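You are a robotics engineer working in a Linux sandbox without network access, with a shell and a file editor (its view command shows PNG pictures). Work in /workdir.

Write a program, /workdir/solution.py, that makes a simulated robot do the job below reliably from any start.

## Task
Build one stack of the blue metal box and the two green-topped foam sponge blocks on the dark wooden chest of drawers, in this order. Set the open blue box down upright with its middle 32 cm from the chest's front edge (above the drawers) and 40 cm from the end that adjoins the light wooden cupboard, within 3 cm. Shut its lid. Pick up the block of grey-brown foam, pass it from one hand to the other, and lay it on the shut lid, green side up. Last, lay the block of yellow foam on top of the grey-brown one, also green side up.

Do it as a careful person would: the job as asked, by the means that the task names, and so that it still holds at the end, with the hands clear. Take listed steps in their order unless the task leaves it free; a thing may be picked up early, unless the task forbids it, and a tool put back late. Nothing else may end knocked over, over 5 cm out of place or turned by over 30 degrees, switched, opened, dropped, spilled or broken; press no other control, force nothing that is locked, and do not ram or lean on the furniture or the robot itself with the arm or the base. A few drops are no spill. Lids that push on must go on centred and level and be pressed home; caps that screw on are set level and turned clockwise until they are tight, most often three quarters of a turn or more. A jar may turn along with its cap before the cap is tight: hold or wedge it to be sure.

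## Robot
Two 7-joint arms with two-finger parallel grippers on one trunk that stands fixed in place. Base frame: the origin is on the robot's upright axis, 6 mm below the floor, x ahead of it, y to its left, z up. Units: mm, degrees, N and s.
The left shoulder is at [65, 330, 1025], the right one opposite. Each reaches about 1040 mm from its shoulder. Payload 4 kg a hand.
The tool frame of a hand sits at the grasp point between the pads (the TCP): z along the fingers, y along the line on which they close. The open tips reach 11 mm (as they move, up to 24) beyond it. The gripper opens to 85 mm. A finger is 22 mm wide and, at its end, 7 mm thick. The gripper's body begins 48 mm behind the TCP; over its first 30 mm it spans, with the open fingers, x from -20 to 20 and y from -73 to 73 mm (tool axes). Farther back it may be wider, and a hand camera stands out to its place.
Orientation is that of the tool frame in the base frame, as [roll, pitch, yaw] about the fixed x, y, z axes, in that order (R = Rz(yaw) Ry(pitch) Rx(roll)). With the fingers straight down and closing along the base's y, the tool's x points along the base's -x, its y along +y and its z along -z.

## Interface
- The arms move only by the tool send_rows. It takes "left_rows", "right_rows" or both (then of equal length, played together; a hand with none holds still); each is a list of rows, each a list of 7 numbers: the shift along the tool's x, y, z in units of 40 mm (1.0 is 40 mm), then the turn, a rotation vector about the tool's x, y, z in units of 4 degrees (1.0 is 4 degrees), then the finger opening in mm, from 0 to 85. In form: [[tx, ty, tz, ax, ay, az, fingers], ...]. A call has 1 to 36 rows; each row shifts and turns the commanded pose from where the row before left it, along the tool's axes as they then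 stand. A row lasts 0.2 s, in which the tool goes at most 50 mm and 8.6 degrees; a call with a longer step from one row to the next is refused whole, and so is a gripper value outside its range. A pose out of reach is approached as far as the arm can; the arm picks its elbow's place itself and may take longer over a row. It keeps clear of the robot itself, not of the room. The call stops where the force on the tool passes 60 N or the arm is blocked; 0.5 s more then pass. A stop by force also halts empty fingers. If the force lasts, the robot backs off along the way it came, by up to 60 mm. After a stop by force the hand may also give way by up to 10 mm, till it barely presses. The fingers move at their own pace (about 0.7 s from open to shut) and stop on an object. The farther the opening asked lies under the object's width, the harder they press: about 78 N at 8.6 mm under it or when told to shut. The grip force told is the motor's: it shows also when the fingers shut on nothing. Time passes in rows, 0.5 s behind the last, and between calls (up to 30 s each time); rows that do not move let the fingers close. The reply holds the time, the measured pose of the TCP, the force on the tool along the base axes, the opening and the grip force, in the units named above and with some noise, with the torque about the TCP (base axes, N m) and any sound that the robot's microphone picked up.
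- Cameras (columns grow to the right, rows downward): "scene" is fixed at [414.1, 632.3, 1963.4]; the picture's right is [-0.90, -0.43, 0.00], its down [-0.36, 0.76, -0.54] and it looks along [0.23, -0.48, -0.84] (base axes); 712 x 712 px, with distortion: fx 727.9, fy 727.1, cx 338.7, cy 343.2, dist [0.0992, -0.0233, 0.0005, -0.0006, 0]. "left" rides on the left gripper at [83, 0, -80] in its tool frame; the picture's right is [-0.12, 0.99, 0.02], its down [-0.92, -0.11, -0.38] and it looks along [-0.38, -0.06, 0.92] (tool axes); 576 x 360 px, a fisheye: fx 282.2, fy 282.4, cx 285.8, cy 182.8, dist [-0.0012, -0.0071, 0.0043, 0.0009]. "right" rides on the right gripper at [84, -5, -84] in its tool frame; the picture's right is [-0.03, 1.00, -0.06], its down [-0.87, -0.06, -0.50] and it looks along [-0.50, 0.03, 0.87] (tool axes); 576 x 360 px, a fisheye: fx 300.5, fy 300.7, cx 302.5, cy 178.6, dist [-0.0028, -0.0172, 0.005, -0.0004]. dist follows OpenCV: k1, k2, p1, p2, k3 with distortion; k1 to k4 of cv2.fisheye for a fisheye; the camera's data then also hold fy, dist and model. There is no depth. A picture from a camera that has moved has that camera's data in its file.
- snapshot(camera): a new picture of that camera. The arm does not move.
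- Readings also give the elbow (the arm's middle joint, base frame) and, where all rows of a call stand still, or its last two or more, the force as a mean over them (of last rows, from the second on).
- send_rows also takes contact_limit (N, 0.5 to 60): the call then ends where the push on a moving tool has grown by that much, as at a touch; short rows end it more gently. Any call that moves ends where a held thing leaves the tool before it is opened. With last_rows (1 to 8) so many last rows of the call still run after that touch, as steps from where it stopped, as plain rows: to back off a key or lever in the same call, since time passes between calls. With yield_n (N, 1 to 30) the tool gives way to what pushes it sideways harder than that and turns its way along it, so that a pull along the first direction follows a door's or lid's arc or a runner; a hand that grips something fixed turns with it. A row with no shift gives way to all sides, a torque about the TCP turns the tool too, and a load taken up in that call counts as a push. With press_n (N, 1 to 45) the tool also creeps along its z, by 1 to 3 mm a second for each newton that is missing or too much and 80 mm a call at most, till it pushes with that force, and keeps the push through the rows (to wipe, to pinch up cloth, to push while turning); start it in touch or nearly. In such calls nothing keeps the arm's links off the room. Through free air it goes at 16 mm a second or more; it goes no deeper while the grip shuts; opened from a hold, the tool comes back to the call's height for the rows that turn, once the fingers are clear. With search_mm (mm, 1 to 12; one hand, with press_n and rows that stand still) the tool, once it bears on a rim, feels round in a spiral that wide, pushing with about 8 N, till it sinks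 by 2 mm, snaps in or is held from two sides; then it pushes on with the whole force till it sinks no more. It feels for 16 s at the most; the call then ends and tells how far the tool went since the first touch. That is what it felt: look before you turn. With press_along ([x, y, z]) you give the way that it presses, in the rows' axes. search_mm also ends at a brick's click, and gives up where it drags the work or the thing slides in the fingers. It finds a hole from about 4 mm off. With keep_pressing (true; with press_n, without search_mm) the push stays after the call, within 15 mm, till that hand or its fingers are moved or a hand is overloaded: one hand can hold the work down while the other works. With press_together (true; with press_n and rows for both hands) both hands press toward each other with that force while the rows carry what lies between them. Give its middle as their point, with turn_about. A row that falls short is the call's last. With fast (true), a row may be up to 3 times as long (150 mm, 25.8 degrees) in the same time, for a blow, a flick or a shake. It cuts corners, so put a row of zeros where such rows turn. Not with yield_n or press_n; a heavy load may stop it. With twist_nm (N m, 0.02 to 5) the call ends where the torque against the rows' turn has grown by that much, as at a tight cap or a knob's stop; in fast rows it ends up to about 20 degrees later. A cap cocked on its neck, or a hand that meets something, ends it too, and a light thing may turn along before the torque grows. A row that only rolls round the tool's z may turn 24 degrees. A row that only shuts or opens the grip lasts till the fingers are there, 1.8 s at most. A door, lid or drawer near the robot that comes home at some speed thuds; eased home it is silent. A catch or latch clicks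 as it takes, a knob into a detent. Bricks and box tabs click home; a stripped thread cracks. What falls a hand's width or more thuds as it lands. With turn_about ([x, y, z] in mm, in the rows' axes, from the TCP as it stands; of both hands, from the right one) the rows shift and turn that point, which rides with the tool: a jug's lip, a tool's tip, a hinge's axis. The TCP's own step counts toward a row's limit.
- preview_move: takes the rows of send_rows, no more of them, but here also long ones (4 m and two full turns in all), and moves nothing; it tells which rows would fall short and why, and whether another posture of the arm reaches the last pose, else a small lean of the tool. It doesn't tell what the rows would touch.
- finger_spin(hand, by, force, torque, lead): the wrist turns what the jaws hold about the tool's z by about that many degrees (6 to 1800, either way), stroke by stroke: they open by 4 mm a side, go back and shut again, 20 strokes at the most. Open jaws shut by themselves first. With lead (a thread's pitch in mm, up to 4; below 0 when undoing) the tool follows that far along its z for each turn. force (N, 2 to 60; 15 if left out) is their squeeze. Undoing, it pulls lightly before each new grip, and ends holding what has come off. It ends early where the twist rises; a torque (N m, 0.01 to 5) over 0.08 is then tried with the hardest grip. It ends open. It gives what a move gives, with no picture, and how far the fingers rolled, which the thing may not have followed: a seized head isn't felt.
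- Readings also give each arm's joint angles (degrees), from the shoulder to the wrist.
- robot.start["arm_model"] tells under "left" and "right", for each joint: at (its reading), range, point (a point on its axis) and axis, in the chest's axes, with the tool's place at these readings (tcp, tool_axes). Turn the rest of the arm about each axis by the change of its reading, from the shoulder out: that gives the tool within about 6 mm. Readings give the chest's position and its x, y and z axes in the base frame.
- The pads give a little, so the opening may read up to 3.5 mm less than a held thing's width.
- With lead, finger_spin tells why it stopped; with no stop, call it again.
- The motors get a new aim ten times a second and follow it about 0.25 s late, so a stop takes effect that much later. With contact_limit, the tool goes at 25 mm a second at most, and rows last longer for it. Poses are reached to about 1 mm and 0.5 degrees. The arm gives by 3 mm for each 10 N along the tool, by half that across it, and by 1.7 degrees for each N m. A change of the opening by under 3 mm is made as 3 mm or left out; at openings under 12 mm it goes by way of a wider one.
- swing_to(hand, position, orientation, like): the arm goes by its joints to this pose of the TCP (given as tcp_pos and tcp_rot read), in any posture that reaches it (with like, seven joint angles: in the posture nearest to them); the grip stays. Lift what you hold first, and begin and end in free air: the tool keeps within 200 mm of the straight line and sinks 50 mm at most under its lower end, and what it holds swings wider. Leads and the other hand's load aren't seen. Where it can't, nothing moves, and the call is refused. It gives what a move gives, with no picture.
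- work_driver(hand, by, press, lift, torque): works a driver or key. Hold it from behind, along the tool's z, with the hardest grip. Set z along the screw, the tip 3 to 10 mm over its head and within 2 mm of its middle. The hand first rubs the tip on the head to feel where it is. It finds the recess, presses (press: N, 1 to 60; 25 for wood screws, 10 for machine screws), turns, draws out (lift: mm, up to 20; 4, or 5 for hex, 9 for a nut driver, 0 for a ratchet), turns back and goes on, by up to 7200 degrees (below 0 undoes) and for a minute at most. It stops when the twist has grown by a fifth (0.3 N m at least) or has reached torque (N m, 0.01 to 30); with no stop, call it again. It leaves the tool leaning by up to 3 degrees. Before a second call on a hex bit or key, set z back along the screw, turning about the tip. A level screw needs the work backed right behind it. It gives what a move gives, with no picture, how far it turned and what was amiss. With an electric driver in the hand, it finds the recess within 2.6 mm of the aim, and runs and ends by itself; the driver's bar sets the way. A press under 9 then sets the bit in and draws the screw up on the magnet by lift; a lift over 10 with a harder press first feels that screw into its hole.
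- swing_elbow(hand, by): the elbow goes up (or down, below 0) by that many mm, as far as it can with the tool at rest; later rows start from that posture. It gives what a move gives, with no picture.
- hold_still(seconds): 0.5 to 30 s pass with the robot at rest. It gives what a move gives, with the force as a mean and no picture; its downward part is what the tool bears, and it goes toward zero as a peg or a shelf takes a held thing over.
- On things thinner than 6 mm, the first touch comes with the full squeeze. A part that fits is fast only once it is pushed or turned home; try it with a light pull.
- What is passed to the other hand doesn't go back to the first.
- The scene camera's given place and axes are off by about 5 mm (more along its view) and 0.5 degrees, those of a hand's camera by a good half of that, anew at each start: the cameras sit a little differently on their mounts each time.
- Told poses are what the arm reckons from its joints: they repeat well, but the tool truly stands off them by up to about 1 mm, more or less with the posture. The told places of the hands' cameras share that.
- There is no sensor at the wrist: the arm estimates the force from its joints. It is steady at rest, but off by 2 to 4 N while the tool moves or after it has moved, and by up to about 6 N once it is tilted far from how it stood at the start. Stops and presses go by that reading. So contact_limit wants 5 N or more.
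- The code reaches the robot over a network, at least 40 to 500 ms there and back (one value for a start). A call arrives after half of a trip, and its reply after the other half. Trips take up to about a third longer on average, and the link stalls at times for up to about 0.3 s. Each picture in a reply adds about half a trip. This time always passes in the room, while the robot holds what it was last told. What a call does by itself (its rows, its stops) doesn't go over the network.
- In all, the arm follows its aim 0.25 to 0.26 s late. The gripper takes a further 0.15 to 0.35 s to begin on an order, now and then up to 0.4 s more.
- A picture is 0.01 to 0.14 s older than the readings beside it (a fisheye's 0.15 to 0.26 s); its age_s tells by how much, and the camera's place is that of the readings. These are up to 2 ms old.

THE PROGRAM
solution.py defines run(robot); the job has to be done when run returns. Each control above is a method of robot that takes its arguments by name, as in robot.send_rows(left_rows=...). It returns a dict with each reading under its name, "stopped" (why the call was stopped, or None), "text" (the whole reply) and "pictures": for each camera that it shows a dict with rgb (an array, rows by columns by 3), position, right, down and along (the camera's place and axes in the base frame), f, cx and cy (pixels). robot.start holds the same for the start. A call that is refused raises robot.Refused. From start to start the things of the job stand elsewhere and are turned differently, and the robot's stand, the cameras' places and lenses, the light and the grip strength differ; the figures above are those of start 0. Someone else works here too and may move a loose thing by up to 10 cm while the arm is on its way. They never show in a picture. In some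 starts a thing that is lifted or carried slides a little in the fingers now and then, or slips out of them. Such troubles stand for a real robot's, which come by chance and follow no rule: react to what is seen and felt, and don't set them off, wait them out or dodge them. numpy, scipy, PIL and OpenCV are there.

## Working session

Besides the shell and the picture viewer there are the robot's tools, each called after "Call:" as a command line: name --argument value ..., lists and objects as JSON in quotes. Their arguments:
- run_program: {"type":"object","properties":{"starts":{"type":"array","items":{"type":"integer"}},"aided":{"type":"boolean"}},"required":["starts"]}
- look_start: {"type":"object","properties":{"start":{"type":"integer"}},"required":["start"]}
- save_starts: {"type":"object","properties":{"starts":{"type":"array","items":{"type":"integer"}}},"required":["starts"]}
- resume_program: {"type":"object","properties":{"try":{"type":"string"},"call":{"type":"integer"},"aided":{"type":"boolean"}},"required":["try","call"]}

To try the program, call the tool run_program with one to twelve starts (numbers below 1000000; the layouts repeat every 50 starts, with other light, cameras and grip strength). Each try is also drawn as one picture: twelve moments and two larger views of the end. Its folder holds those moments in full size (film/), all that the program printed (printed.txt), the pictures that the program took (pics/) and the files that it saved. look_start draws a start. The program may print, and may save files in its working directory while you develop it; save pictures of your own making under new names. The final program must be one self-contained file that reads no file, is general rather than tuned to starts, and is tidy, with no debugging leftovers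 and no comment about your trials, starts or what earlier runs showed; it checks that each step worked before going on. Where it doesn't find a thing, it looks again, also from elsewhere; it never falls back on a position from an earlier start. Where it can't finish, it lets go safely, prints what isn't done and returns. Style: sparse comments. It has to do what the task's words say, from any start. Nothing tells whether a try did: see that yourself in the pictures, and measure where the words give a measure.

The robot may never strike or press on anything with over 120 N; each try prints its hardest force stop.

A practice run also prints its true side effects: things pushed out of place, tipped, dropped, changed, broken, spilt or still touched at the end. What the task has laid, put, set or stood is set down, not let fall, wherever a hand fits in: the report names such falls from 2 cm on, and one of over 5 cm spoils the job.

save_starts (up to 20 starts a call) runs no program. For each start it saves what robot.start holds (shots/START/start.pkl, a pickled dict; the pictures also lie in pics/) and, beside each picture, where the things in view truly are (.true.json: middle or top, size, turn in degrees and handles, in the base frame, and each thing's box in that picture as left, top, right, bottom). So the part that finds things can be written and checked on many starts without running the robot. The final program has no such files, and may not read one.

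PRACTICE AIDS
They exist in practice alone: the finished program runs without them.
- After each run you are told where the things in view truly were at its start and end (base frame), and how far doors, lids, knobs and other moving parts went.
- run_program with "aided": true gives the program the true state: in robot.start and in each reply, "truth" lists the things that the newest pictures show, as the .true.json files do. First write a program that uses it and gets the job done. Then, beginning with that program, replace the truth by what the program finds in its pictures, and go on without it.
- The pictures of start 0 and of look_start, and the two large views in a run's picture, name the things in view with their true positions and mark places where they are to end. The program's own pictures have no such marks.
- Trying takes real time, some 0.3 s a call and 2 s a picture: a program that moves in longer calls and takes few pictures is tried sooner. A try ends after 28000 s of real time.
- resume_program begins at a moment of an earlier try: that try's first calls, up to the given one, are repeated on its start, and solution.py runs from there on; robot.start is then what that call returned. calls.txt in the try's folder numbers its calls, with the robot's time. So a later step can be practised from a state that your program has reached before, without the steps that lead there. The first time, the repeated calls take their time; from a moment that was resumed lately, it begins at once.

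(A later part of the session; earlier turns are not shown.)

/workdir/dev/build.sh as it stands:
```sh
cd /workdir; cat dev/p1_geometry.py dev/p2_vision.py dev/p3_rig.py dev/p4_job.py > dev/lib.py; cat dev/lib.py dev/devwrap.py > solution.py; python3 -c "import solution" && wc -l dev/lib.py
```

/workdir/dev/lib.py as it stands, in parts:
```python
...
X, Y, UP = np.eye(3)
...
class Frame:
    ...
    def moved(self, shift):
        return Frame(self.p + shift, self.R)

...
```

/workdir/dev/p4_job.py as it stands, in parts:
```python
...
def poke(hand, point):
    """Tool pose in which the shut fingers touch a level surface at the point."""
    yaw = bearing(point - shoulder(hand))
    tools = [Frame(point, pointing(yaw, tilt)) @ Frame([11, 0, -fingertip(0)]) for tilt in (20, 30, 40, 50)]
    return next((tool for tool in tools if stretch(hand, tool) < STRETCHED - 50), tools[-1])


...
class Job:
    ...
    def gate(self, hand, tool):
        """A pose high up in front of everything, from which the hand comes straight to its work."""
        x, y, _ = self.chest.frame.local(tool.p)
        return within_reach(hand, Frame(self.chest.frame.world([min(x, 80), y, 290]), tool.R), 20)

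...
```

```bash
cd /workdir && head -c 29000 dev/p4_job.py
```

```text
# ---------------------------------------------------------------- the job

WALL_JAWS, RIM_JAWS, SPONGE_JAWS = 44.0, 28.0, 42.0
HANDLE_HEIGHT = 7.5
ROUNDS = 16


def wall_grip(box, hand, tilt, back):
    """Tool pose in the box's frame that takes a side wall, leaning with the wall's taper."""
    side = SIDE[hand]
    under_rim = np.interp(tilt, [40, 60], [12, 5])
    return Frame([back, side * (box.length / 2 - 3), box.height - under_rim], turn(X, -side * 6.5) @ pointing(0, tilt))


def sponge_grip(tilt, from_middle):
    """Tool pose in a sponge's frame, across its -x half. A tilt below 0 puts the camera outboard."""
    return Frame([-from_middle, 0, 11], pointing(0 if tilt >= 0 else 180, tilt))


def poke(hand, point):
    """Tool pose in which the shut fingers touch a level surface at the point."""
    yaw = bearing(point - shoulder(hand))
    tools = [Frame(point, pointing(yaw, tilt)) @ Frame([11, 0, -fingertip(0)]) for tilt in (20, 30, 40, 50)]
    return next((tool for tool in tools if stretch(hand, tool) < STRETCHED - 50), tools[-1])


@dataclass
class LidGrip:
    """Tool poses at the lid's front wall, with one finger above the other and the camera outboard."""
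    box: Box
    hand: str
    skew: float

    def pose(self, angle, on_lid, on_tool):
        side, pitch = SIDE[self.hand], np.interp(angle, [50, 71, 105], [35, 30, 17])
        yaw = -side * self.skew * np.interp(angle, [30, 105], [0, 1])
        axes = self.box.frame.R @ turn(Y, pitch) @ pointing(yaw, 90) @ turn(UP, -90 * side)
        point = self.box.lid(angle).world([-self.box.width - 2 - on_lid[0], 62 * side, on_lid[1]])
        return Frame(point - axes @ [0, side * on_tool[0], on_tool[1]], axes)

    def over(self, angle, gap=0.0, beyond_rim=13.0):
        """The upper fingertip stands by gap off the outside of the wall."""
        return self.pose(angle, (gap, beyond_rim), (RIM_JAWS / 2, fingertip(RIM_JAWS)))

    def under(self, angle, opening, from_tip):
        """The rim lies on the lower pad."""
        return self.pose(angle, (0, 0), (-opening / 2, fingertip(opening) - from_tip))

    def stages(self):
        angle = self.box.angle
        return [self.over(angle, 10, -70), self.over(angle), self.over(71), self.under(0, 66, -25)]


class Job:
    def __init__(self, robot):
        self.rig = Rig(robot)
        self.troubles = (Setback, robot.Refused)
        self.chest = None
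        self.box = None
        self.sponges = {}
        self.box_put = None
        self.lid_home = False
        self.receiver = None
        self.held = {}
        self.tries = Counter()

    # -------- getting about

    def rest(self, hand):
        """Clear of the work, with the camera taking in the whole top of the chest."""
        x, y, z = self.chest.spot(-130, GOAL_FROM_END, 490).p if self.chest else (400, 0, 1350)
        return self.rig.viewpoint(hand, np.array([x, 0.4 * y + 250 * SIDE[hand], z]), 0, 33)

    def gate(self, hand, tool):
        """A pose high up in front of everything, from which the hand comes straight to its work."""
        x, y, _ = self.chest.frame.local(tool.p)
        return within_reach(hand, Frame(self.chest.frame.world([min(x, 80), y, 290]), tool.R), 20)

    def approach(self, paths):
        """Bring the hands to the first of their poses, once all of them are known to be in reach."""
        for hand, path in paths.items():
            self.rig.swing(hand, self.gate(hand, path[0]), path)
        self.rig.require_reach(paths)
        self.rig.move({hand: path[:1] for hand, path in paths.items()})

    def withdraw(self, *hands):
        rig = self.rig
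        low = [hand for hand in hands if self.chest and rig.pose(hand).p[2] < self.chest.top + 250]
        if low:
            clear = {hand: within_reach(hand, rig.pose(hand).moved(40 * UP - 25 * rig.pose(hand).z), 0) for hand in low}
            rig.follow({hand: [tool, self.gate(hand, tool)] for hand, tool in clear.items()})
        for hand in sorted(hands, key=lambda hand: SIDE[hand] * rig.pose(hand).p[1]):
            rest = self.rest(hand)
            if norm(rig.pose(hand).p - rest.p) > 5 or rig.pose(hand).angle_to(rest) > 3:
                rig.swing(hand, rest)

    def obstacles(self, *but):
        things = {"box": self.box, "room": self.chest, **self.sponges}
        return [block for name, thing in things.items() if name not in but for block in thing.blocks()]

    # -------- looking

    def survey(self):
        self.withdraw(*SIDE)
        self.rig.fingers(SIDE, OPEN)
        self.sponges = {}
        views = self.rig.look(*SIDE)
        for further in (list, lambda: self.rig.look("scene"), self.look_closer):
            views += further()
            try:
                self.find_box(views)
                if self.chest is None:
                    views += self.measure_chest()
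                return self.find_sponges(views)
            except Setback as setback:
                print("  look again:", setback)
                missing = setback
        raise missing

    def look_closer(self):
        spot = self.chest.spot(60, 110, 430) if self.chest else level([520, 260, 1330], 0)
        return self.look_down(spot, 12)

    def look_down(self, spot, tilt):
        """Pictures from above: the left camera at the spot, the right one farther along the chest."""
        places = {"left": spot.p, "right": spot.p - 460 * spot.y}
        self.rig.move({hand: [self.rig.viewpoint(hand, places[hand], spot.yaw, tilt)] for hand in SIDE})
        return self.rig.look(*SIDE)

    def measure_chest(self):
        self.tries["chest"] += 1
        back = 150 - 30 * ((self.tries["chest"] - 1) % 3)
        front_views = self.look_down(level(self.box.frame.p + [-back, 165, 410], 0), -12)
        chest = find_chest(front_views, front_views[0], self.box.frame.p[2])
        box_views = self.look_down(chest.spot(105, 6, 410), 22)
        views = front_views + box_views
        top = self.feel_top(chest, views)
        guess = replace(self.box, frame=level([*self.box.frame.p[:2], top], self.box.frame.yaw))
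        box, score = fit_box(box_views, guess, height_spread=0.5, size_spread=0.03)
        if score < 0.65:
            raise Setback("the box doesn't show well")
        self.box, self.chest = box, find_chest(front_views, box_views[0], top)
        return views

    def feel_top(self, chest, views):
        things = [view.at_height(ray, chest.top + 30) for view in views for blob in view.green for ray in blob.outline]
        things = np.vstack([*things, *self.box.solids()])
        spots = [chest.spot(x, y).p for x, y in product((240, 300), (470, 530, 410))]
        spot = max(spots, key=lambda p: min(90, cdist([p[:2]], things[:, :2]).min()))
        rig, tool = self.rig, poke("right", spot)
        rig.fingers(["right"], 0)
        rig.move({"right": [tool.moved(30 * UP)]})
        rig.follow({"right": [tool.moved(-25 * UP)]}, step=3, contact_limit=6)
        felt = rig.press("right", 8, [rig.aim["right"]] * 10) - tool.p[2]
        print("felt top", felt, chest.top + felt)
        rig.follow({"right": [tool.moved(60 * UP), self.gate("right", tool)]})
        if abs(felt) > 23:
            raise Setback("the chest's top isn't felt where it is seen")
        return chest.top + felt

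    def find_box(self, views):
        if self.chest is None:
            model = Box(level(shoulder("left") - 160 * UP, 0))
            box, score = search_box(views, model, height_spread=60, size_spread=0.02)
        else:
            model = replace(self.box, frame=level([*self.box.frame.p[:2], self.chest.top], self.box.frame.yaw))
            box, score = fit_box(views, model)
            if score < 0.8:
                box, score = max((box, score), search_box(views, model), key=lambda result: result[1])
        print("box", score, box.angle)
        if score < 0.55:
            raise Setback("the box isn't found")
        self.box = box

    def box_again(self, *cameras):
        box, score = fit_box(self.rig.look(*cameras), self.box)
        print("box again", score, box.frame.p - self.box.frame.p, box.angle)
        if score < 0.55 or norm(box.frame.p - self.box.frame.p) > 16 or box.frame.angle_to(self.box.frame) > 5:
            raise Setback("the box isn't where it was")
        self.box = replace(box, frame=box.frame.toward(self.box.frame, 0.3))

    def find_sponges(self, views):
        lid = self.box.shut_height + 0.7 * HANDLE_HEIGHT
        bases = self.chest.top + np.array([0, lid] if self.box.angle < 20 else [0])
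        heights = np.r_[bases, bases + Sponge.thickness]
        found = []
        for sponge, sightings in search_sponges(views, heights):
            layer = np.abs(heights + sponge.thickness / 2 - sponge.frame.p[2]).argmin()
            error = (sponge.frame.p[2] - heights[layer] - sponge.thickness / 2) * UP
            pile = [sponge.frame.moved(-k * sponge.thickness * sponge.frame.z) for k in range(1 + layer // len(bases))]
            for frame in pile:
                colour = yellowness(sightings, replace(sponge, frame=frame))
                print("sponge", self.chest.frame.local(frame.p), error[2], frame.z, colour, len(sightings))
                if colour is not None:
                    found.append((colour, replace(sponge, frame=frame.moved(-error))))
        found = sorted(found[:2], key=lambda item: item[0])
        if len(found) < 2 or found[1][0] - found[0][0] < 0.12:
            raise Setback("the two sponges aren't found")
        self.sponges = {"grey": found[0][1], "yellow": found[1][1]}

    def box_error(self):
        return (self.box.frame.p - self.chest.goal.p) * [1, 1, 0]

    def undone(self):
        """The steps that remain according to the last survey, each with its words."""
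        steps = [(self.place_box, "the box isn't at its place"), (self.shut_lid, "the lid isn't shut"),
                 (self.lay_grey, "the grey-brown sponge isn't passed over and laid on the lid"),
                 (self.lay_yellow, "the yellow sponge isn't laid on the grey-brown one")]
        done = [False] * 4
        if self.chest:
            done[0] = norm(self.box_error()) < GOAL_TOLERANCE - (14 if self.box.angle > 90 else 10)
            done[1] = self.lid_home and self.box.angle < 20
        if self.sponges:
            grey, yellow = (self.box.frame.local(self.sponges[name].frame.p) for name in ("grey", "yellow"))
            done[2] = self.receiver and norm(grey[:2]) < 42 and abs(grey[2] - self.box.shut_height - 21) < 15
            done[3] = norm((yellow - grey)[:2]) < 20 and abs(yellow[2] - grey[2] - Sponge.thickness) < 15
        return [step for step, is_done in zip(steps, done) if not is_done]

    # -------- the box

    def plan_wall_grip(self, hand, frames):
        options = []
        for tilt, back in product(range(25, 61, 5), (30, 10, -20, -40)):
            grip = wall_grip(self.box, hand, tilt, back)
            if tilt <= 45 or back < 0:
                strain, _ = posture(hand, [frame @ grip for frame in frames])
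                room = clearance(hand_balls(frames[0] @ grip, WALL_JAWS), self.obstacles("box"))
                cost = strain + abs(tilt - 40) / 200 + (30 - back) / 250 - min(room, 0) / 60
                options.append((cost if strain < 1 else np.inf, grip))
        cost, grip = min(options, key=lambda option: option[0])
        return grip if cost < np.inf else None

    def place_box(self):
        goal = self.chest.goal
        if self.box.angle < 20:
            return self.press_lid(-self.box_error())
        if self.box.angle < 90:
            return self.shut_lid()
        for name, sponge in self.sponges.items():
            if clearance(sponge.balls(), replace(self.box, frame=goal, length=self.box.length + 60).blocks()) < 8:
                return self.set_aside(name)
        # A box that only one hand reaches is first slid toward its place.
        for part in (1, 0.7, 0.4):
            target = self.box.frame.toward(goal, part)
            grips = {hand: self.plan_wall_grip(hand, [self.box.frame, self.box.frame.moved(45 * UP),
                                                      target.moved(45 * UP)]) for hand in SIDE}
            if any(grips.values()):
                return self.carry_box({hand: grip for hand, grip in grips.items() if grip}, target)
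        raise Setback("the box is out of reach")

    def carry_box(self, grips, target):
        def holding(*frames):
            return {hand: [within_reach(hand, frame @ grip, -8) for frame in frames] for hand, grip in grips.items()}

        rig, hover = self.rig, Frame([-35, 0, 60])
        rig.fingers(grips, WALL_JAWS)
        self.approach(holding(self.box.frame @ hover, self.box.frame, target))
        self.box_again(*grips)
        start = self.box.frame
        rig.move(holding(start @ Frame([-10, 0, 42])))
        rig.move(holding(start), step=10, contact_limit=10)
        rig.fingers(grips, 0)
        try:
            if not all(1 < rig.reading(hand, "grip_width") < 9 for hand in grips):
                raise Setback("a wall of the box isn't between the fingers")
            swept = [block for part in np.linspace(0, 1, 12)
                     for block in replace(self.box, frame=start.toward(target, part)).blocks()]
            free = min(clearance(sponge.balls(), swept) for sponge in self.sponges.values()) > 8
            lift = UP * (0 if len(grips) < 2 else 17 if free else 44)
            if not (rig.follow(holding(start.moved(lift)), step=6, loaded=True)
                    and rig.follow(holding(target.moved(lift)), step=14, loaded=True)):
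                raise Setback("the box slipped")
        finally:
            down = {hand: [rig.aim[hand].moved(((start @ grip).p[2] - rig.aim[hand].p[2]) * UP)]
                    for hand, grip in grips.items()}
            rig.follow(down, step=4, loaded=True)
            rig.fingers(grips, WALL_JAWS)
            rig.follow({hand: [within_reach(hand, rig.aim[hand].moved(target.R @ hover.p), -8)] for hand in grips})
        self.box_put = target

    def shut_lid(self):
        clicks = self.rig.clicks
        if self.box.angle > 90:
            self.lower_lid()
            self.lid_home = self.rig.clicks > clicks
        elif self.box.angle > 20:
            self.push_lid()
        else:
            self.press_lid(np.zeros(3))

    def lower_lid(self):
        """Draw the lid past upright under the upper fingertip, then ease it down on the lower pad."""
        grip = min((LidGrip(self.box, hand, skew) for hand, skew in product(SIDE, (0, 6, 12, 18))),
                   key=lambda g: posture(g.hand, g.stages())[0] + g.skew / 100 + self.tries["lid", g.hand, g.skew])
        rig, hand = self.rig, grip.hand
        self.tries["lid", hand, grip.skew] += 1
        rig.fingers([hand], RIM_JAWS)
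        self.approach({hand: grip.stages()})
        self.box_again(hand)
        if self.box_put and norm(self.box_put.p - self.box.frame.p) < 12:
            self.box = replace(self.box, frame=self.box.frame.toward(self.box_put, 0.5))
        grip, angle = replace(grip, box=self.box), self.box.angle
        try:
            rig.move({hand: [grip.over(angle, 11, -12)]})
            rig.move({hand: [grip.over(angle, 11)]}, step=6, contact_limit=8)
            if rig.follow({hand: [grip.over(angle, -16)]}, step=2, contact_limit=6):
                raise Setback("the lid isn't felt")
        except Setback:
            rig.follow({hand: [grip.over(angle, 11), grip.over(angle, 11, -70)]}, step=10)
            raise
        felt = rig.aim[hand].p - grip.over(angle).p
        print("felt", felt)
        arc = [grip.over(a).moved(felt) for a in np.r_[[angle] * 3, np.linspace(angle, 71, 18)]]
        rig.follow({hand: arc}, press_n=10, press_along=[0, -SIDE[hand] * cos(22), sin(22)])
        print("end", grip.box.lid(71).R.T @ (rig.pose(hand).p - grip.over(71).p))
        rig.opening[hand] = 38
        rig.follow({hand: [rig.aim[hand].moved(9 * UP)]}, step=3)
        rig.follow({hand: [grip.under(a, 38, 24) for a in np.linspace(59, 45, 7)]}, step=6)
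        rig.opening[hand] = 66
        rig.follow({hand: [grip.under(a, 66, np.interp(a, [8, 34], [13, 24])) for a in np.linspace(39, 8, 14)]}, step=7)
        edge = grip.under(0, 66, 0).moved(9 * UP)
        rig.follow({hand: [edge.moved(inside * self.box.frame.x) for inside in (9, -22)]}, step=2)
        rig.follow({hand: [edge.moved(-50 * self.box.frame.x)]})
        self.box = replace(self.box, angle=0.0)

    def push_lid(self):
        """Push a lid that has stayed part way open down from above."""
        box, hand = self.box, self.nearer_hand(self.box.frame.p)
        corner = [-box.width + 8, 0, box.lid_height]
        arc = [poke(hand, box.lid(angle).world(corner)) for angle in np.linspace(min(box.angle + 10, 85), 6, 12)]
        self.rig.fingers([hand], 0)
        self.approach({hand: [arc[0].moved(25 * UP), *arc]})
        self.rig.follow({hand: arc}, step=10, contact_limit=35)

    def press_lid(self, shift):
        """Press the lid home; the fingertips then slide the shut box by the shift."""
        rig, box, hand = self.rig, self.box, self.nearer_hand(self.box.frame.p)
        tools = [poke(hand, box.frame.world([-40, aside * SIDE[hand], box.shut_height])) for aside in (0, 75, -75)]
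        tool = max(tools, key=lambda t: min(10, clearance(hand_balls(t, 0), self.obstacles("box"))))
        rig.fingers([hand], 0)
        self.approach({hand: [tool.moved(70 * UP), tool]})
        rig.follow({hand: [tool.moved(-10 * UP)]}, step=4, contact_limit=8)
        gap = rig.press(hand, 25 if self.lid_home else 45, [rig.aim[hand]] * 12) - tool.p[2]
        print("lid gap", gap)
        end = rig.aim[hand].moved(shift)
        for _ in range(3):
            if norm((end.p - rig.aim[hand].p)[:2]) > 4:
                rig.press(hand, 25, [end])
        rig.follow({hand: [end.moved(70 * UP)]}, step=15)
        if abs(gap) > 7:
            raise Setback("the lid isn't felt at its shut height")
        self.lid_home = True

    @staticmethod
    def nearer_hand(point):
        return min(SIDE, key=lambda hand: norm(point - shoulder(hand)))

    # -------- the sponges

    def cost(self, name, hand, grip, frames):
        """Strain of holding a sponge at each of the frames; infinite if the hand doesn't fit there."""
        tools = [frame @ grip for frame in frames]
        if not all(FOLDED < stretch(hand, tool) < STRETCHED - 10 for tool in tools):
            return np.inf
        room = min(clearance(hand_balls(tool, OPEN), self.obstacles(name)) for tool in tools)
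        idle = hand_balls(self.rest(OTHER[hand]), OPEN)
        if room < 1 or min(distance_between(hand_balls(self.gate(hand, tool), OPEN), idle) for tool in tools) < 40:
            return np.inf
        strain, _ = posture(hand, tools)
        return strain + 0.3 * np.exp(-room / 8) if strain < 1 else np.inf

    def choose(self, name, hands, tilts, from_middle, targets):
        """The best (hand, grip, start, target) for moving a sponge; targets come with a penalty."""
        lying, best = self.sponges[name].frame, (np.inf, None, None)
        for hand, tilt, end in product(hands, tilts, (0, 180)):
            grip, start = sponge_grip(tilt, from_middle), level(lying.p, wrap(lying.yaw, 180) + end)
            key = (name, hand, end, tilt < 0)
            if self.cost(name, hand, grip, [start]) == np.inf or SIDE[hand] * lying.p[1] < -230:
                continue
            for target, penalty in targets:
                penalty += 0.25 * self.tries[key]
                if penalty < best[0] and abs(wrap(start.yaw - target.yaw)) < 165:
                    option = (penalty + self.cost(name, hand, grip, [start, target]), key, (hand, grip, start, target))
                    best = min(best, option, key=lambda choice: choice[0])
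        print("choice", best[:2], best[2] and (best[2][1].z, best[2][2].yaw, best[2][3].yaw))
        self.tries[best[1]] += 1
        return best[2]

    def carry_path(self, name, hand, grip, start, target):
        """Tool poses that take a sponge low over whatever lies between, to just above the target."""
        blocks = self.obstacles(name, "room")
        frames, heights = [start.toward(target, part) for part in np.linspace(0, 1, 9)], []
        for frame in frames:
            frame = level([*frame.p[:2], self.chest.top + 42], frame.yaw)
            while clearance(np.vstack([Sponge(frame).balls(), hand_balls(frame @ grip, SPONGE_JAWS)]), blocks) < 18:
                frame = frame.moved(8 * UP)
            heights.append(frame.p[2])
        heights[0], heights[-1] = max(heights[0], start.p[2] + 20), max(heights[-1], target.p[2] + 15)
        return [within_reach(hand, Frame([*frame.p[:2], z], frame.R) @ grip, -8)
                for frame, z in zip(frames, maximum_filter1d(heights, 3))]

    def holds(self, hand):
        if self.rig.reading(hand, "gripper_force") < 1.2:
            self.rig.fingers([hand], SPONGE_JAWS - 12)
        return self.rig.reading(hand, "gripper_force") >= 1.2

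    def check_hold(self, hand):
        if not self.holds(hand):
            raise Setback(f"the {hand} hand doesn't hold the sponge")

    def fetch(self, name, hand, grip, start, target):
        """Pick a sponge up after a last close look, and carry it to just above the target."""
        rig, tool = self.rig, start @ grip
        hover = within_reach(hand, tool.moved(80 * UP - 45 * tool.z), 0)
        self.approach({hand: [hover, tool, *self.carry_path(name, hand, grip, start, target), target @ grip]})
        known = replace(self.sponges[name], frame=start)
        sightings = sightings_near(rig.look(hand), "green", known.solids(), 15)
        seen, score = fit_sponge(sightings, known, turns=(4, 4, 40), size_spread=2)
        print("hover", score, seen.frame.p - start.p, seen.frame.angle_to(start))
        if score < 0.6 or norm(seen.frame.p - start.p) > 20 or seen.frame.angle_to(start) > 18:
            raise Setback(f"the {name} sponge isn't where it was")
        tool = level([*seen.frame.p[:2], start.p[2]], seen.frame.yaw) @ grip
        rig.move({hand: [tool.moved(36 * UP - 8 * tool.z)]})
        rig.move({hand: [tool]}, step=10, contact_limit=10)
        rig.fingers([hand], SPONGE_JAWS)
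        self.held[hand] = (name, grip)
        self.check_hold(hand)
        self.carry(hand, target)

    def carry(self, hand, target):
        name, grip = self.held[hand]
        path = self.carry_path(name, hand, grip, self.rig.pose(hand) @ grip.inverse(), target)
        self.rig.move({hand: path}, step=22)
        self.check_hold(hand)

    def look_at_held(self, hand, *cameras):
        """Where the held sponge is, since it may have slid in the fingers."""
        name, grip = self.held[hand]
        views = self.rig.look(*cameras)
        known = replace(self.sponges[name], frame=self.rig.pose(hand) @ grip.inverse())
        seen, score = fit_sponge(sightings_near(views, "green", known.solids(), 15), known, (8, 1, 5), (1, 10, 2), 1)
        print("held", score, known.frame.local(seen.frame.p), rotation_vector(known.frame.R.T @ seen.frame.R))
        self.check_hold(hand)
        return seen.frame if score > 0.6 else known.frame

    def set_down(self, hand, target):
        name, grip = self.held[hand]
        tool = target @ grip
        self.rig.follow({hand: [tool]}, step=6, contact_limit=12)
        self.rig.fingers([hand], 80)
        del self.held[hand]
        self.rig.follow({hand: [within_reach(hand, tool.moved(40 * UP - 15 * tool.z), -8)]}, step=12)

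    def free_spots(self, name, yaws):
        blocks = self.obstacles(name) + replace(self.box, frame=self.chest.goal).blocks()
        spots = [self.chest.spot(from_front, from_end, Sponge.thickness / 2 + 3, yaw)
                 for from_front, from_end, yaw in product((70, 115), range(100, 641, 60), yaws)]
        return [spot for spot in spots if clearance(Sponge(spot).balls(), blocks) > 35]

    def hands_for(self, name):
        return [self.receiver] if name == "grey" and self.receiver else list(SIDE)

    def set_aside(self, name):
        """Lay a sponge on a free spot at the front, where either hand can take it at any tilt."""
        targets = [(spot, abs(spot.p[1]) / 300 + abs(spot.yaw) / 200) for spot in self.free_spots(name, (0, -40, 40))]
        if not self.transfer(name, (-20, 0, 20, 40, 60), targets):
            raise Setback(f"no hand gets at the {name} sponge")

    def transfer(self, name, tilts, targets):
        plan = self.choose(name, self.hands_for(name), tilts, 12, targets)
        if plan:
            self.fetch(name, *plan)
            self.look_at_held(plan[0], *SIDE)
            self.set_down(plan[0], plan[3])
        return plan is not None

    def pass_grey(self):
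        """Pick the sponge up by one end and hand it over. False if it lies badly for that."""
        take = level([0, 0, 0], 180) @ sponge_grip(60, 23)
        for giver in ("right", "left"):
            taker, meetings = OTHER[giver], []
            for from_front, from_end in product((70, 100), range(180, 541, 60)):
                spot = self.chest.spot(from_front, from_end, 62, -90 * SIDE[giver])
                above_yellow = norm((spot.p - self.sponges["yellow"].frame.p)[:2]) < 120
                meetings.append((spot, self.cost("grey", taker, take, [spot]) + above_yellow + abs(spot.p[1]) / 1000))
            plan = self.choose("grey", [giver], (-20, 45, 55), 22, meetings)
            break
        if plan is None:
            return False
        rig, (_, give, _, meeting) = self.rig, plan
        self.fetch("grey", *plan)
        rig.move({giver: [meeting @ give]})
        tool = meeting @ take
        self.approach({taker: [tool.moved(30 * UP - 110 * tool.z)]})
        offered = self.look_at_held(giver, taker, giver)
        tool = Frame(offered.world(take.p), tool.R)
        rig.move({taker: [tool.moved(-55 * tool.z)]})
        rig.move({taker: [tool]}, step=10, contact_limit=10)
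        rig.fingers([taker], SPONGE_JAWS)
        self.held[taker] = ("grey", sponge_grip(60, 23))
        self.check_hold(taker)
        rig.fingers([giver], OPEN)
        del self.held[giver]
        self.receiver = taker
        away = within_reach(giver, rig.aim[giver].moved(-60 * rig.aim[giver].z), 0)
        rig.follow({giver: [away, within_reach(giver, away.moved(50 * UP - 130 * meeting.x), 10)]}, step=22)
        self.withdraw(giver)
        self.check_hold(taker)
        return True

    def lay_grey(self):
        if self.sponges["yellow"].frame.p[2] > self.chest.top + Sponge.thickness:
            return self.set_aside("yellow")
        # The sponge lies a little in front of the lid's wire handle, so that it can't rock on it.
        height = self.box.shut_height + HANDLE_HEIGHT + Sponge.thickness / 2 + 2
        targets = [(self.box.frame @ level([-20, 0, height], yaw), abs(yaw) / 100) for yaw in range(-48, 49, 6)]
        if self.receiver:
            return self.transfer("grey", (20, 30, 40, 50, 60), targets) or self.set_aside("grey")
        if not self.pass_grey():
            return self.set_aside("grey")
        hand, grip = self.receiver, self.held[self.receiver][1]
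        target, _ = min(targets, key=lambda item: self.cost("grey", hand, grip, item[:1]) + item[1])
        self.carry(hand, target)
        self.look_at_held(hand, *SIDE)
        self.set_down(hand, target)

    def lay_yellow(self):
        grey = self.sponges["grey"].frame
        top = grey.p + (Sponge.thickness + 6) * UP
        targets = [(level(top, wrap(grey.yaw, 180) + skew), abs(skew) / 60) for skew in (0, -10, 10, -20, 20)]
        return self.transfer("yellow", (20, 30, 40, 50, 60), targets) or self.set_aside("yellow")

    # -------- the whole

    def let_go(self):
        """Empty the hands; a sponge that is still held is laid on the nearest free spot."""
        rig = self.rig
        for hand, (name, grip) in reversed(list(self.held.items())):
            now = rig.pose(hand) @ grip.inverse()
            if len(self.held) > 1 or not self.holds(hand):
                self.set_down(hand, now)
                self.withdraw(hand)
                continue
            spot = min(self.free_spots(name, [now.yaw - self.chest.frame.yaw]),
                       key=lambda s: self.cost(name, hand, grip, [s]) + norm(s.p - now.p) / 300)
            try:
                self.withdraw(OTHER[hand])
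                self.carry(hand, spot)
            except self.troubles:
                now = rig.pose(hand) @ grip.inverse()
                spot = now.moved((spot.p[2] - now.p[2]) * UP)
            self.set_down(hand, spot)

    def work(self):
        for rounds_left in range(ROUNDS, -1, -1):
            try:
                self.let_go()
                self.survey()
                steps = self.undone()
                if not steps or not rounds_left:
                    return
                steps[0][0]()
            except self.troubles as trouble:
                print(f"Setback: {trouble}")
    
```

```bash
cd /workdir && tail -c +29001 dev/p4_job.py
```

```text
            self.tries["dev"] += 1
                if self.tries["dev"] > 3:
                    return


def run(robot):
    job = Job(robot)
    job.work()
    words = [words for _, words in job.undone()]
    print("Not done: " + "; ".join(words) + "." if words else "Done: the stack stands at its place.")
```

```bash
cd /workdir && sh dev/build.sh
```

```text
1239 dev/lib.py
```

Call:
run_program --starts '[3,4,10,12]' --aided true

```text
start 3: the program ran to its end; ended at 49 s after 18 calls; force stops 0; side effects: none; picture: runs/012_start3/film.png
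truly, at the start (base frame, mm): cash box middle [806.0, 273.0, 889.0], turned -86.0 degrees; packing chest top top [848.0, -40.0, 863.0], turned -83.0 degrees; cash box lid middle [934.0, 283.0, 996.0], turned to 105.0 degrees (shut 0.0, open 105.0); grimy old sponge middle [683.0, -139.0, 879.0]; sponge middle [610.0, 359.0, 879.0]
truly, at the end (base frame, mm): cash box middle [806.0, 273.0, 889.0], turned -86.0 degrees; packing chest top top [848.0, -40.0, 863.0], turned -83.0 degrees; cash box lid middle [934.0, 283.0, 996.0], turned to 105.0 degrees (shut 0.0, open 105.0); grimy old sponge middle [683.0, -139.0, 879.0]; sponge middle [610.0, 359.0, 879.0]; top right packing chest drawer middle [808.0, -280.0, 735.0], slid to 0.0 (shut 0.0, open 413.0); desk fan cord middle [1071.0, -192.0, 881.0]; desk fan plug middle [1103.0, -80.0, 1003.0], turned -83.0 degrees; desk fan speed dial middle [912.0, -330.0, 907.0], turned to 0.0 degrees (shut 0.0, open 120.0); small brass cash box key middle [706.0, 266.0, 896.0], turned 4.0 degrees; cash box lock middle [728.0, 271.0, 895.0], turned to -0.0 degrees (shut 0.0, open 90.0); desk fan middle [975.0, -351.0, 1052.0], turned -108.0 degrees; lint roller middle [714.0, 616.0, 890.0], turned 48.0 degrees; desk fan vanes middle [938.0, -339.0, 1113.0], turned to 0.0 degrees (shut 0.0, open 180.0); second left packing chest drawer middle [752.0, 185.0, 557.0], slid to 0.0 (shut 0.0, open 413.0); second right packing chest drawer middle [808.0, -280.0, 557.0], slid to 0.0 (shut 0.0, open 413.0)
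truly, parts that move: cash box lid turns from 0 (shut) to 105 (open) degrees: 105 at the start, 105 to 105 on the way, 105 at the end; cash box lock turns from 0 (shut) to 90 (open) degrees: -0 at the start, -0 to -0 on the way, -0 at the end; desk fan vanes turns from 0 (shut) to 180 (open) degrees: 0 at the start, 0 to 0 on the way, 0 at the end; desk fan speed dial turns from 0 (shut) to 120 (open) degrees: 0 at the start, 0 to 0 on the way, 0 at the end; top left packing chest drawer slides from 0 (shut) to 413 (open) mm: 0 at the start, 0 to 0 on the way, 0 at the end; top right packing chest drawer slides from 0 (shut) to 413 (open) mm: 0 at the start, 0 to 0 on the way, 0 at the end; second left packing chest drawer slides from 0 (shut) to 413 (open) mm: 0 at the start, 0 to 0 on the way, 0 at the end; second right packing chest drawer slides from 0 (shut) to 413 (open) mm: 0 at the start, 0 to 0 on the way, 0 at the end
!! Traceback (most recent call last):

start 4: the program ran to its end; ended at 45 s after 18 calls; force stops 0; side effects: none; picture: runs/012_start4/film.png
truly, at the start (base frame, mm): cash box middle [775.0, 66.0, 887.0], turned -90.0 degrees; packing chest top top [746.0, -215.0, 861.0], turned -95.0 degrees; cash box lid middle [905.0, 67.0, 994.0], turned to 105.0 degrees (shut 0.0, open 105.0); grimy old sponge middle [527.0, -177.0, 877.0]; sponge middle [599.0, 199.0, 877.0]
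truly, at the end (base frame, mm): cash box middle [775.0, 66.0, 887.0], turned -90.0 degrees; packing chest top top [746.0, -215.0, 861.0], turned -95.0 degrees; cash box lid middle [905.0, 67.0, 994.0], turned to 105.0 degrees (shut 0.0, open 105.0); grimy old sponge middle [527.0, -177.0, 877.0]; sponge middle [599.0, 199.0, 877.0]; cash box lock middle [696.0, 69.0, 892.0], turned to 0.0 degrees (shut 0.0, open 90.0); small brass cash box key middle [673.0, 65.0, 893.0], turned 0.0 degrees; top left packing chest drawer middle [696.0, 24.0, 733.0], slid to -0.0 (shut 0.0, open 413.0); desk fan cord middle [934.0, -408.0, 879.0]; desk fan plug middle [987.0, -304.0, 1001.0], turned -95.0 degrees; top right packing chest drawer middle [659.0, -443.0, 733.0], slid to 0.0 (shut 0.0, open 413.0); desk fan speed dial middle [733.0, -502.0, 911.0], turned to 0.0 degrees (shut 0.0, open 120.0); lint roller middle [627.0, 400.0, 885.0], turned -20.0 degrees; desk fan middle [798.0, -539.0, 1073.0], turned -120.0 degrees; measuring jug middle [680.0, 552.0, 928.0], turned 52.0 degrees; second left packing chest drawer middle [696.0, 24.0, 555.0], slid to 0.0 (shut 0.0, open 413.0)
truly, parts that move: cash box lid turns from 0 (shut) to 105 (open) degrees: 105 at the start, 105 to 105 on the way, 105 at the end; desk fan vanes turns from 0 (shut) to 180 (open) degrees: 0 at the start, 0 to 0 on the way, 0 at the end; cash box lock turns from 0 (shut) to 90 (open) degrees: 0 at the start, 0 to 0 on the way, 0 at the end; desk fan speed dial turns from 0 (shut) to 120 (open) degrees: 0 at the start, 0 to 0 on the way, 0 at the end; top left packing chest drawer slides from 0 (shut) to 413 (open) mm: -0 at the start, -0 to -0 on the way, -0 at the end; top right packing chest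 drawer slides from 0 (shut) to 413 (open) mm: 0 at the start, 0 to 0 on the way, 0 at the end; second left packing chest drawer slides from 0 (shut) to 413 (open) mm: 0 at the start, 0 to 0 on the way, 0 at the end
!! Traceback (most recent call last):

start 10: the program ran to its end; ended at 51 s after 18 calls; force stops 0; side effects: none; picture: runs/012_start10/film.png
truly, at the start (base frame, mm): cash box middle [831.0, 233.0, 886.0], turned -94.0 degrees; packing chest top top [835.0, -84.0, 859.0], turned -85.0 degrees; cash box lid middle [962.0, 223.0, 995.0], turned to 105.0 degrees (shut 0.0, open 105.0); grimy old sponge middle [698.0, -1.0, 875.0]; sponge middle [652.0, 327.0, 875.0]
truly, at the end (base frame, mm): cash box middle [831.0, 233.0, 886.0], turned -94.0 degrees; packing chest top top [835.0, -84.0, 859.0], turned -85.0 degrees; cash box lid middle [962.0, 223.0, 995.0], turned to 105.0 degrees (shut 0.0, open 105.0); grimy old sponge middle [698.0, -1.0, 875.0]; sponge middle [652.0, 327.0, 875.0]; desk fan speed dial middle [883.0, -373.0, 906.0], turned to 0.0 degrees (shut 0.0, open 120.0); desk fan cord middle [1053.0, -241.0, 877.0]; lint roller middle [741.0, 490.0, 970.0], turned -16.0 degrees; desk fan plug middle [1088.0, -130.0, 999.0], turned -85.0 degrees; desk fan middle [949.0, -396.0, 1058.0], turned -110.0 degrees; small brass cash box key middle [728.0, 241.0, 892.0], turned -4.0 degrees; cash box lock middle [751.0, 243.0, 891.0], turned to -0.0 degrees (shut 0.0, open 90.0); top left packing chest drawer middle [745.0, 143.0, 731.0], slid to 0.0 (shut 0.0, open 413.0); desk fan vanes middle [910.0, -383.0, 1123.0], turned to 0.0 degrees (shut 0.0, open 180.0); lid middle [919.0, 666.0, 1110.0], turned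 -36.0 degrees; fabric softener middle [919.0, 666.0, 992.0], turned -36.0 degrees
truly, parts that move: cash box lid turns from 0 (shut) to 105 (open) degrees: 105 at the start, 105 to 105 on the way, 105 at the end; cash box lock turns from 0 (shut) to 90 (open) degrees: -0 at the start, -0 to -0 on the way, -0 at the end; desk fan vanes turns from 0 (shut) to 180 (open) degrees: 0 at the start, 0 to 0 on the way, 0 at the end; desk fan speed dial turns from 0 (shut) to 120 (open) degrees: 0 at the start, 0 to 0 on the way, 0 at the end; top left packing chest drawer slides from 0 (shut) to 413 (open) mm: 0 at the start, 0 to 0 on the way, 0 at the end
!! Traceback (most recent call last):

start 12: the program ran to its end; ended at 43 s after 18 calls; force stops 0; side effects: none; picture: runs/012_start12/film.png
truly, at the start (base frame, mm): cash box middle [760.0, 85.0, 877.0], turned -107.0 degrees; packing chest top top [783.0, -223.0, 850.0], turned -94.0 degrees; cash box lid middle [883.0, 49.0, 983.0], turned to 105.0 degrees (shut 0.0, open 105.0); grimy old sponge middle [661.0, -91.0, 866.0]; sponge middle [564.0, 14.0, 866.0]; small brass cash box key middle [664.0, 114.0, 883.0], turned -17.0 degrees
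truly, at the end (base frame, mm): cash box middle [760.0, 85.0, 877.0], turned -107.0 degrees; packing chest top top [783.0, -223.0, 850.0], turned -94.0 degrees; cash box lid middle [883.0, 49.0, 983.0], turned to 105.0 degrees (shut 0.0, open 105.0); grimy old sponge middle [661.0, -91.0, 866.0]; sponge middle [564.0, 14.0, 866.0]; lint roller middle [780.0, 338.0, 952.0], turned -15.0 degrees; top left packing chest drawer middle [729.0, 15.0, 722.0], slid to 0.0 (shut 0.0, open 413.0); desk fan cord middle [974.0, -413.0, 869.0]; desk fan plug middle [1026.0, -308.0, 990.0], turned -94.0 degrees; top right packing chest drawer middle [700.0, -452.0, 722.0], slid to 0.0 (shut 0.0, open 413.0); small brass cash box key middle [664.0, 114.0, 883.0], turned -17.0 degrees; desk fan speed dial middle [787.0, -517.0, 897.0], turned to 0.0 degrees (shut 0.0, open 120.0); desk fan middle [848.0, -550.0, 1046.0], turned -119.0 degrees; lid middle [944.0, 536.0, 1096.0], turned -36.0 degrees; desk fan vanes middle [812.0, -531.0, 1111.0], turned to 0.0 degrees (shut 0.0, open 180.0); measuring jug middle [701.0, 596.0, 922.0], turned 26.0 degrees
truly, parts that move: cash box lid turns from 0 (shut) to 105 (open) degrees: 105 at the start, 105 to 105 on the way, 105 at the end; cash box lock turns from 0 (shut) to 90 (open) degrees: -0 at the start, -0 to -0 on the way, -0 at the end; desk fan vanes turns from 0 (shut) to 180 (open) degrees: 0 at the start, 0 to 0 on the way, 0 at the end; desk fan speed dial turns from 0 (shut) to 120 (open) degrees: 0 at the start, 0 to 0 on the way, 0 at the end; top left packing chest drawer slides from 0 (shut) to 413 (open) mm: 0 at the start, 0 to 0 on the way, 0 at the end; top right packing chest drawer slides from 0 (shut) to 413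 (open) mm: 0 at the start, 0 to 0 on the way, 0 at the end
!! Traceback (most recent call last):
```

```bash
cd /workdir && tail -40 runs/012_start3/log.txt | cut -c1-250
```

```text
   pic (5, 'left', 'survey<_spy_survey')
   pic (6, 'right', 'survey<_spy_survey')
box 0.8533437097466724 107.69599032408904
[7] send_ call<look_down t30  | l [ 589.2  430.  1182.8] F[0 2 0] w85.1 g0.2 q[ 17  28  59  56 -32  95  30] | r [ 596.8  -19.4 1175.2] F[0 0 3] w85.1 g0.2 q[ 38  35   8  36   5  94 -31]
   pic (9, 'left', 'look_down<measure_chest')
   pic (10, 'right', 'look_down<measure_chest')
[11] send_ call<look_down t34  | l [ 645.8  402.3 1166.7] F[0 1 1] w85.1 g0.0 q[ 56  19  85  96 -48  41  39] | r [ 710.2  -42.6 1165.1] F[1 0 1] w85.1 g0.0 q[ 33  24   2  75  32  37 -42]
   pic (13, 'left', 'look_down<measure_chest')
   pic (14, 'right', 'look_down<measure_chest')
[15] send_ call<fingers t39  | r [ 710.1  -42.9 1165.3] F[1 0 1] w0.0 g29.3 q[ 33  24   2  75  32  36 -43]
[16] send_ call<feel_top t42  | r [824.8 -38.4 927.4] F[1 0 1] w0.0 g29.6 q[ 14  52 -15  62  24  27 -16]
[17] send_ call<feel_top t46 STOP stopped in row 16 (right hand): the force on the tool changed by as much as was asked; the commanded pose now lies on the row's line, as far along as the tool got | r [821.9 -40.  888.7] F[-1  0  2] w0.0 g30.1 q[ 15 
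[18] send_ call<press t49  | r [822.1 -40.  888.7] F[-1 -1  8] w0.0 g30.0 q[ 15  55 -13  64  24  23 -16]
felt top -5.931267709218105 862.6465418285966
!! Traceback (most recent call last):
  File "solution.py", line 1286, in run
    try: _run(_Spy(robot))
         ~~~~^^^^^^^^^^^^^
  File "solution.py", line 1237, in run
    job.work()
    ~~~~~~~~^^
  File "solution.py", line 1223, in work
    self.survey()
    ~~~~~~~~~~~^^
  File "solution.py", line 1297, in _spy_survey
    _survey(self)
    ~~~~~~~^^^^^^
  File "solution.py", line 778, in survey
    views += self.measure_chest()
             ~~~~~~~~~~~~~~~~~~^^
  File "solution.py", line 802, in measure_chest
    top = self.feel_top(chest, views)
  File "solution.py", line 821, in feel_top
    rig.follow({"right": [tool.moved(60 * UP), self.gate("right", tool)]})
                                               ~~~~~~~~~^^^^^^^^^^^^^^^
  File "solution.py", line 741, in gate
    x, y, _ = self.chest.frame.local(tool.p)
              ^^^^^^^^^^^^^^^^
AttributeError: 'NoneType' object has no attribute 'frame'
```

```bash
cd /workdir && grep -h "felt top" runs/012_*/log.txt && python3 - <<'E'
import re
p='dev/p4_job.py'; s=open(p).read()
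s=s.replace('''        rig, tool = self.rig, poke("right", spot)
''','''        rig, tool, origin = self.rig, poke("right", spot), self.rig.aim["right"]
''').replace('''[tool.moved(60 * UP), self.gate("right", tool)]})''','''[tool.moved(60 * UP), origin]})''')
open(p,'w').write(s)
E
sh dev/build.sh
```

```text
felt top -7.70849978685078 859.539649508525
felt top -3.2302810114333624 849.4519337955413
felt top -5.931267709218105 862.6465418285966
felt top -2.947292649390647 859.4519337955413
1239 dev/lib.py
```

Call:
run_program --starts '[3,4]' --aided true

```text
start 3: the program ran to its end; ended at 205 s after 90 calls; force stops 0; side effects: none; picture: runs/013_start3/film.png
truly, at the start (base frame, mm): cash box middle [806.0, 273.0, 889.0], turned -86.0 degrees; packing chest top top [848.0, -40.0, 863.0], turned -83.0 degrees; cash box lid middle [934.0, 283.0, 996.0], turned to 105.0 degrees (shut 0.0, open 105.0); grimy old sponge middle [683.0, -139.0, 879.0]; sponge middle [610.0, 359.0, 879.0]
truly, at the end (base frame, mm): cash box middle [902.0, 42.0, 889.0], turned -83.0 degrees; packing chest top top [848.0, -40.0, 863.0], turned -83.0 degrees; cash box lid middle [982.0, 51.0, 1007.0], turned to 73.6 degrees (shut 0.0, open 105.0); grimy old sponge middle [683.0, -139.0, 879.0]; sponge middle [610.0, 359.0, 879.0]; small brass cash box key middle [802.0, 30.0, 896.0], turned 7.0 degrees; cash box lock middle [824.0, 36.0, 895.0], turned to -0.0 degrees (shut 0.0, open 90.0)
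truly, parts that move: cash box lid turns from 0 (shut) to 105 (open) degrees: 105 at the start, 73.1 to 105 on the way, 73.6 at the end; cash box lock turns from 0 (shut) to 90 (open) degrees: -0 at the start, -0 to -0 on the way, -0 at the end; desk fan vanes turns from 0 (shut) to 180 (open) degrees: 0 at the start, 0 to 0 on the way, 0 at the end; desk fan speed dial turns from 0 (shut) to 120 (open) degrees: 0 at the start, 0 to 0 on the way, 0 at the end; top left packing chest drawer slides from 0 (shut) to 413 (open) mm: 0 at the start, 0 to 0 on the way, 0 at the end; top right packing chest drawer slides from 0 (shut) to 413 (open) mm: 0 at the start, 0 to 0 on the way, 0 at the end; second left packing chest drawer slides from 0 (shut) to 413 (open) mm: 0 at the start, 0 to 0 on the way, 0 at the end; second right packing chest drawer slides from 0 (shut) to 413 (open) mm: 0 at the start, 0 to 0 on the way, 0 at the end
Setback: the way planned is out of reach
Setback: the way planned is out of reach
Setback: the way planned is out of reach
Setback: the way planned is out of reach
Not done: the lid isn't shut; the grey-brown sponge isn't passed over and laid on the lid; the yellow sponge isn't laid on the grey-brown one.

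start 4: the program ran to its end; ended at 186 s after 82 calls; force stops 0; side effects: none; picture: runs/013_start4/film.png
truly, at the start (base frame, mm): cash box middle [775.0, 66.0, 887.0], turned -90.0 degrees; packing chest top top [746.0, -215.0, 861.0], turned -95.0 degrees; cash box lid middle [905.0, 67.0, 994.0], turned to 105.0 degrees (shut 0.0, open 105.0); grimy old sponge middle [527.0, -177.0, 877.0]; sponge middle [599.0, 199.0, 877.0]
truly, at the end (base frame, mm): cash box middle [814.0, -138.0, 887.0], turned -95.0 degrees; packing chest top top [746.0, -215.0, 861.0], turned -95.0 degrees; cash box lid middle [811.0, -138.0, 936.0], turned to -0.0 degrees (shut 0.0, open 105.0); grimy old sponge middle [527.0, -177.0, 877.0]; sponge middle [599.0, 199.0, 877.0]; small brass cash box key middle [712.0, -129.0, 893.0], turned -5.0 degrees; desk fan vanes middle [760.0, -517.0, 1143.0], turned to 0.0 degrees (shut 0.0, open 180.0)
truly, parts that move: cash box lid turns from 0 (shut) to 105 (open) degrees: 105 at the start, -0 to 105 on the way, -0 at the end; desk fan vanes turns from 0 (shut) to 180 (open) degrees: 0 at the start, 0 to 0 on the way, 0 at the end; cash box lock turns from 0 (shut) to 90 (open) degrees: 0 at the start, 0 to 0 on the way, -0 at the end; desk fan speed dial turns from 0 (shut) to 120 (open) degrees: 0 at the start, 0 to 0 on the way, 0 at the end; top left packing chest drawer slides from 0 (shut) to 413 (open) mm: -0 at the start, -0 to -0 on the way, -0 at the end; top right packing chest drawer slides from 0 (shut) to 413 (open) mm: 0 at the start, 0 to 0 on the way, 0 at the end; second left packing chest drawer slides from 0 (shut) to 413 (open) mm: 0 at the start, 0 to 0 on the way, 0 at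 the end; second right packing chest drawer slides from 0 (shut) to 413 (open) mm: 0 at the start, 0 to 0 on the way, 0 at the end
Setback: it found no way there; nothing moved
Setback: the way planned is out of reach
Setback: it found no way there; nothing moved
Setback: the way planned is out of reach
Not done: the grey-brown sponge isn't passed over and laid on the lid; the yellow sponge isn't laid on the grey-brown one.
```

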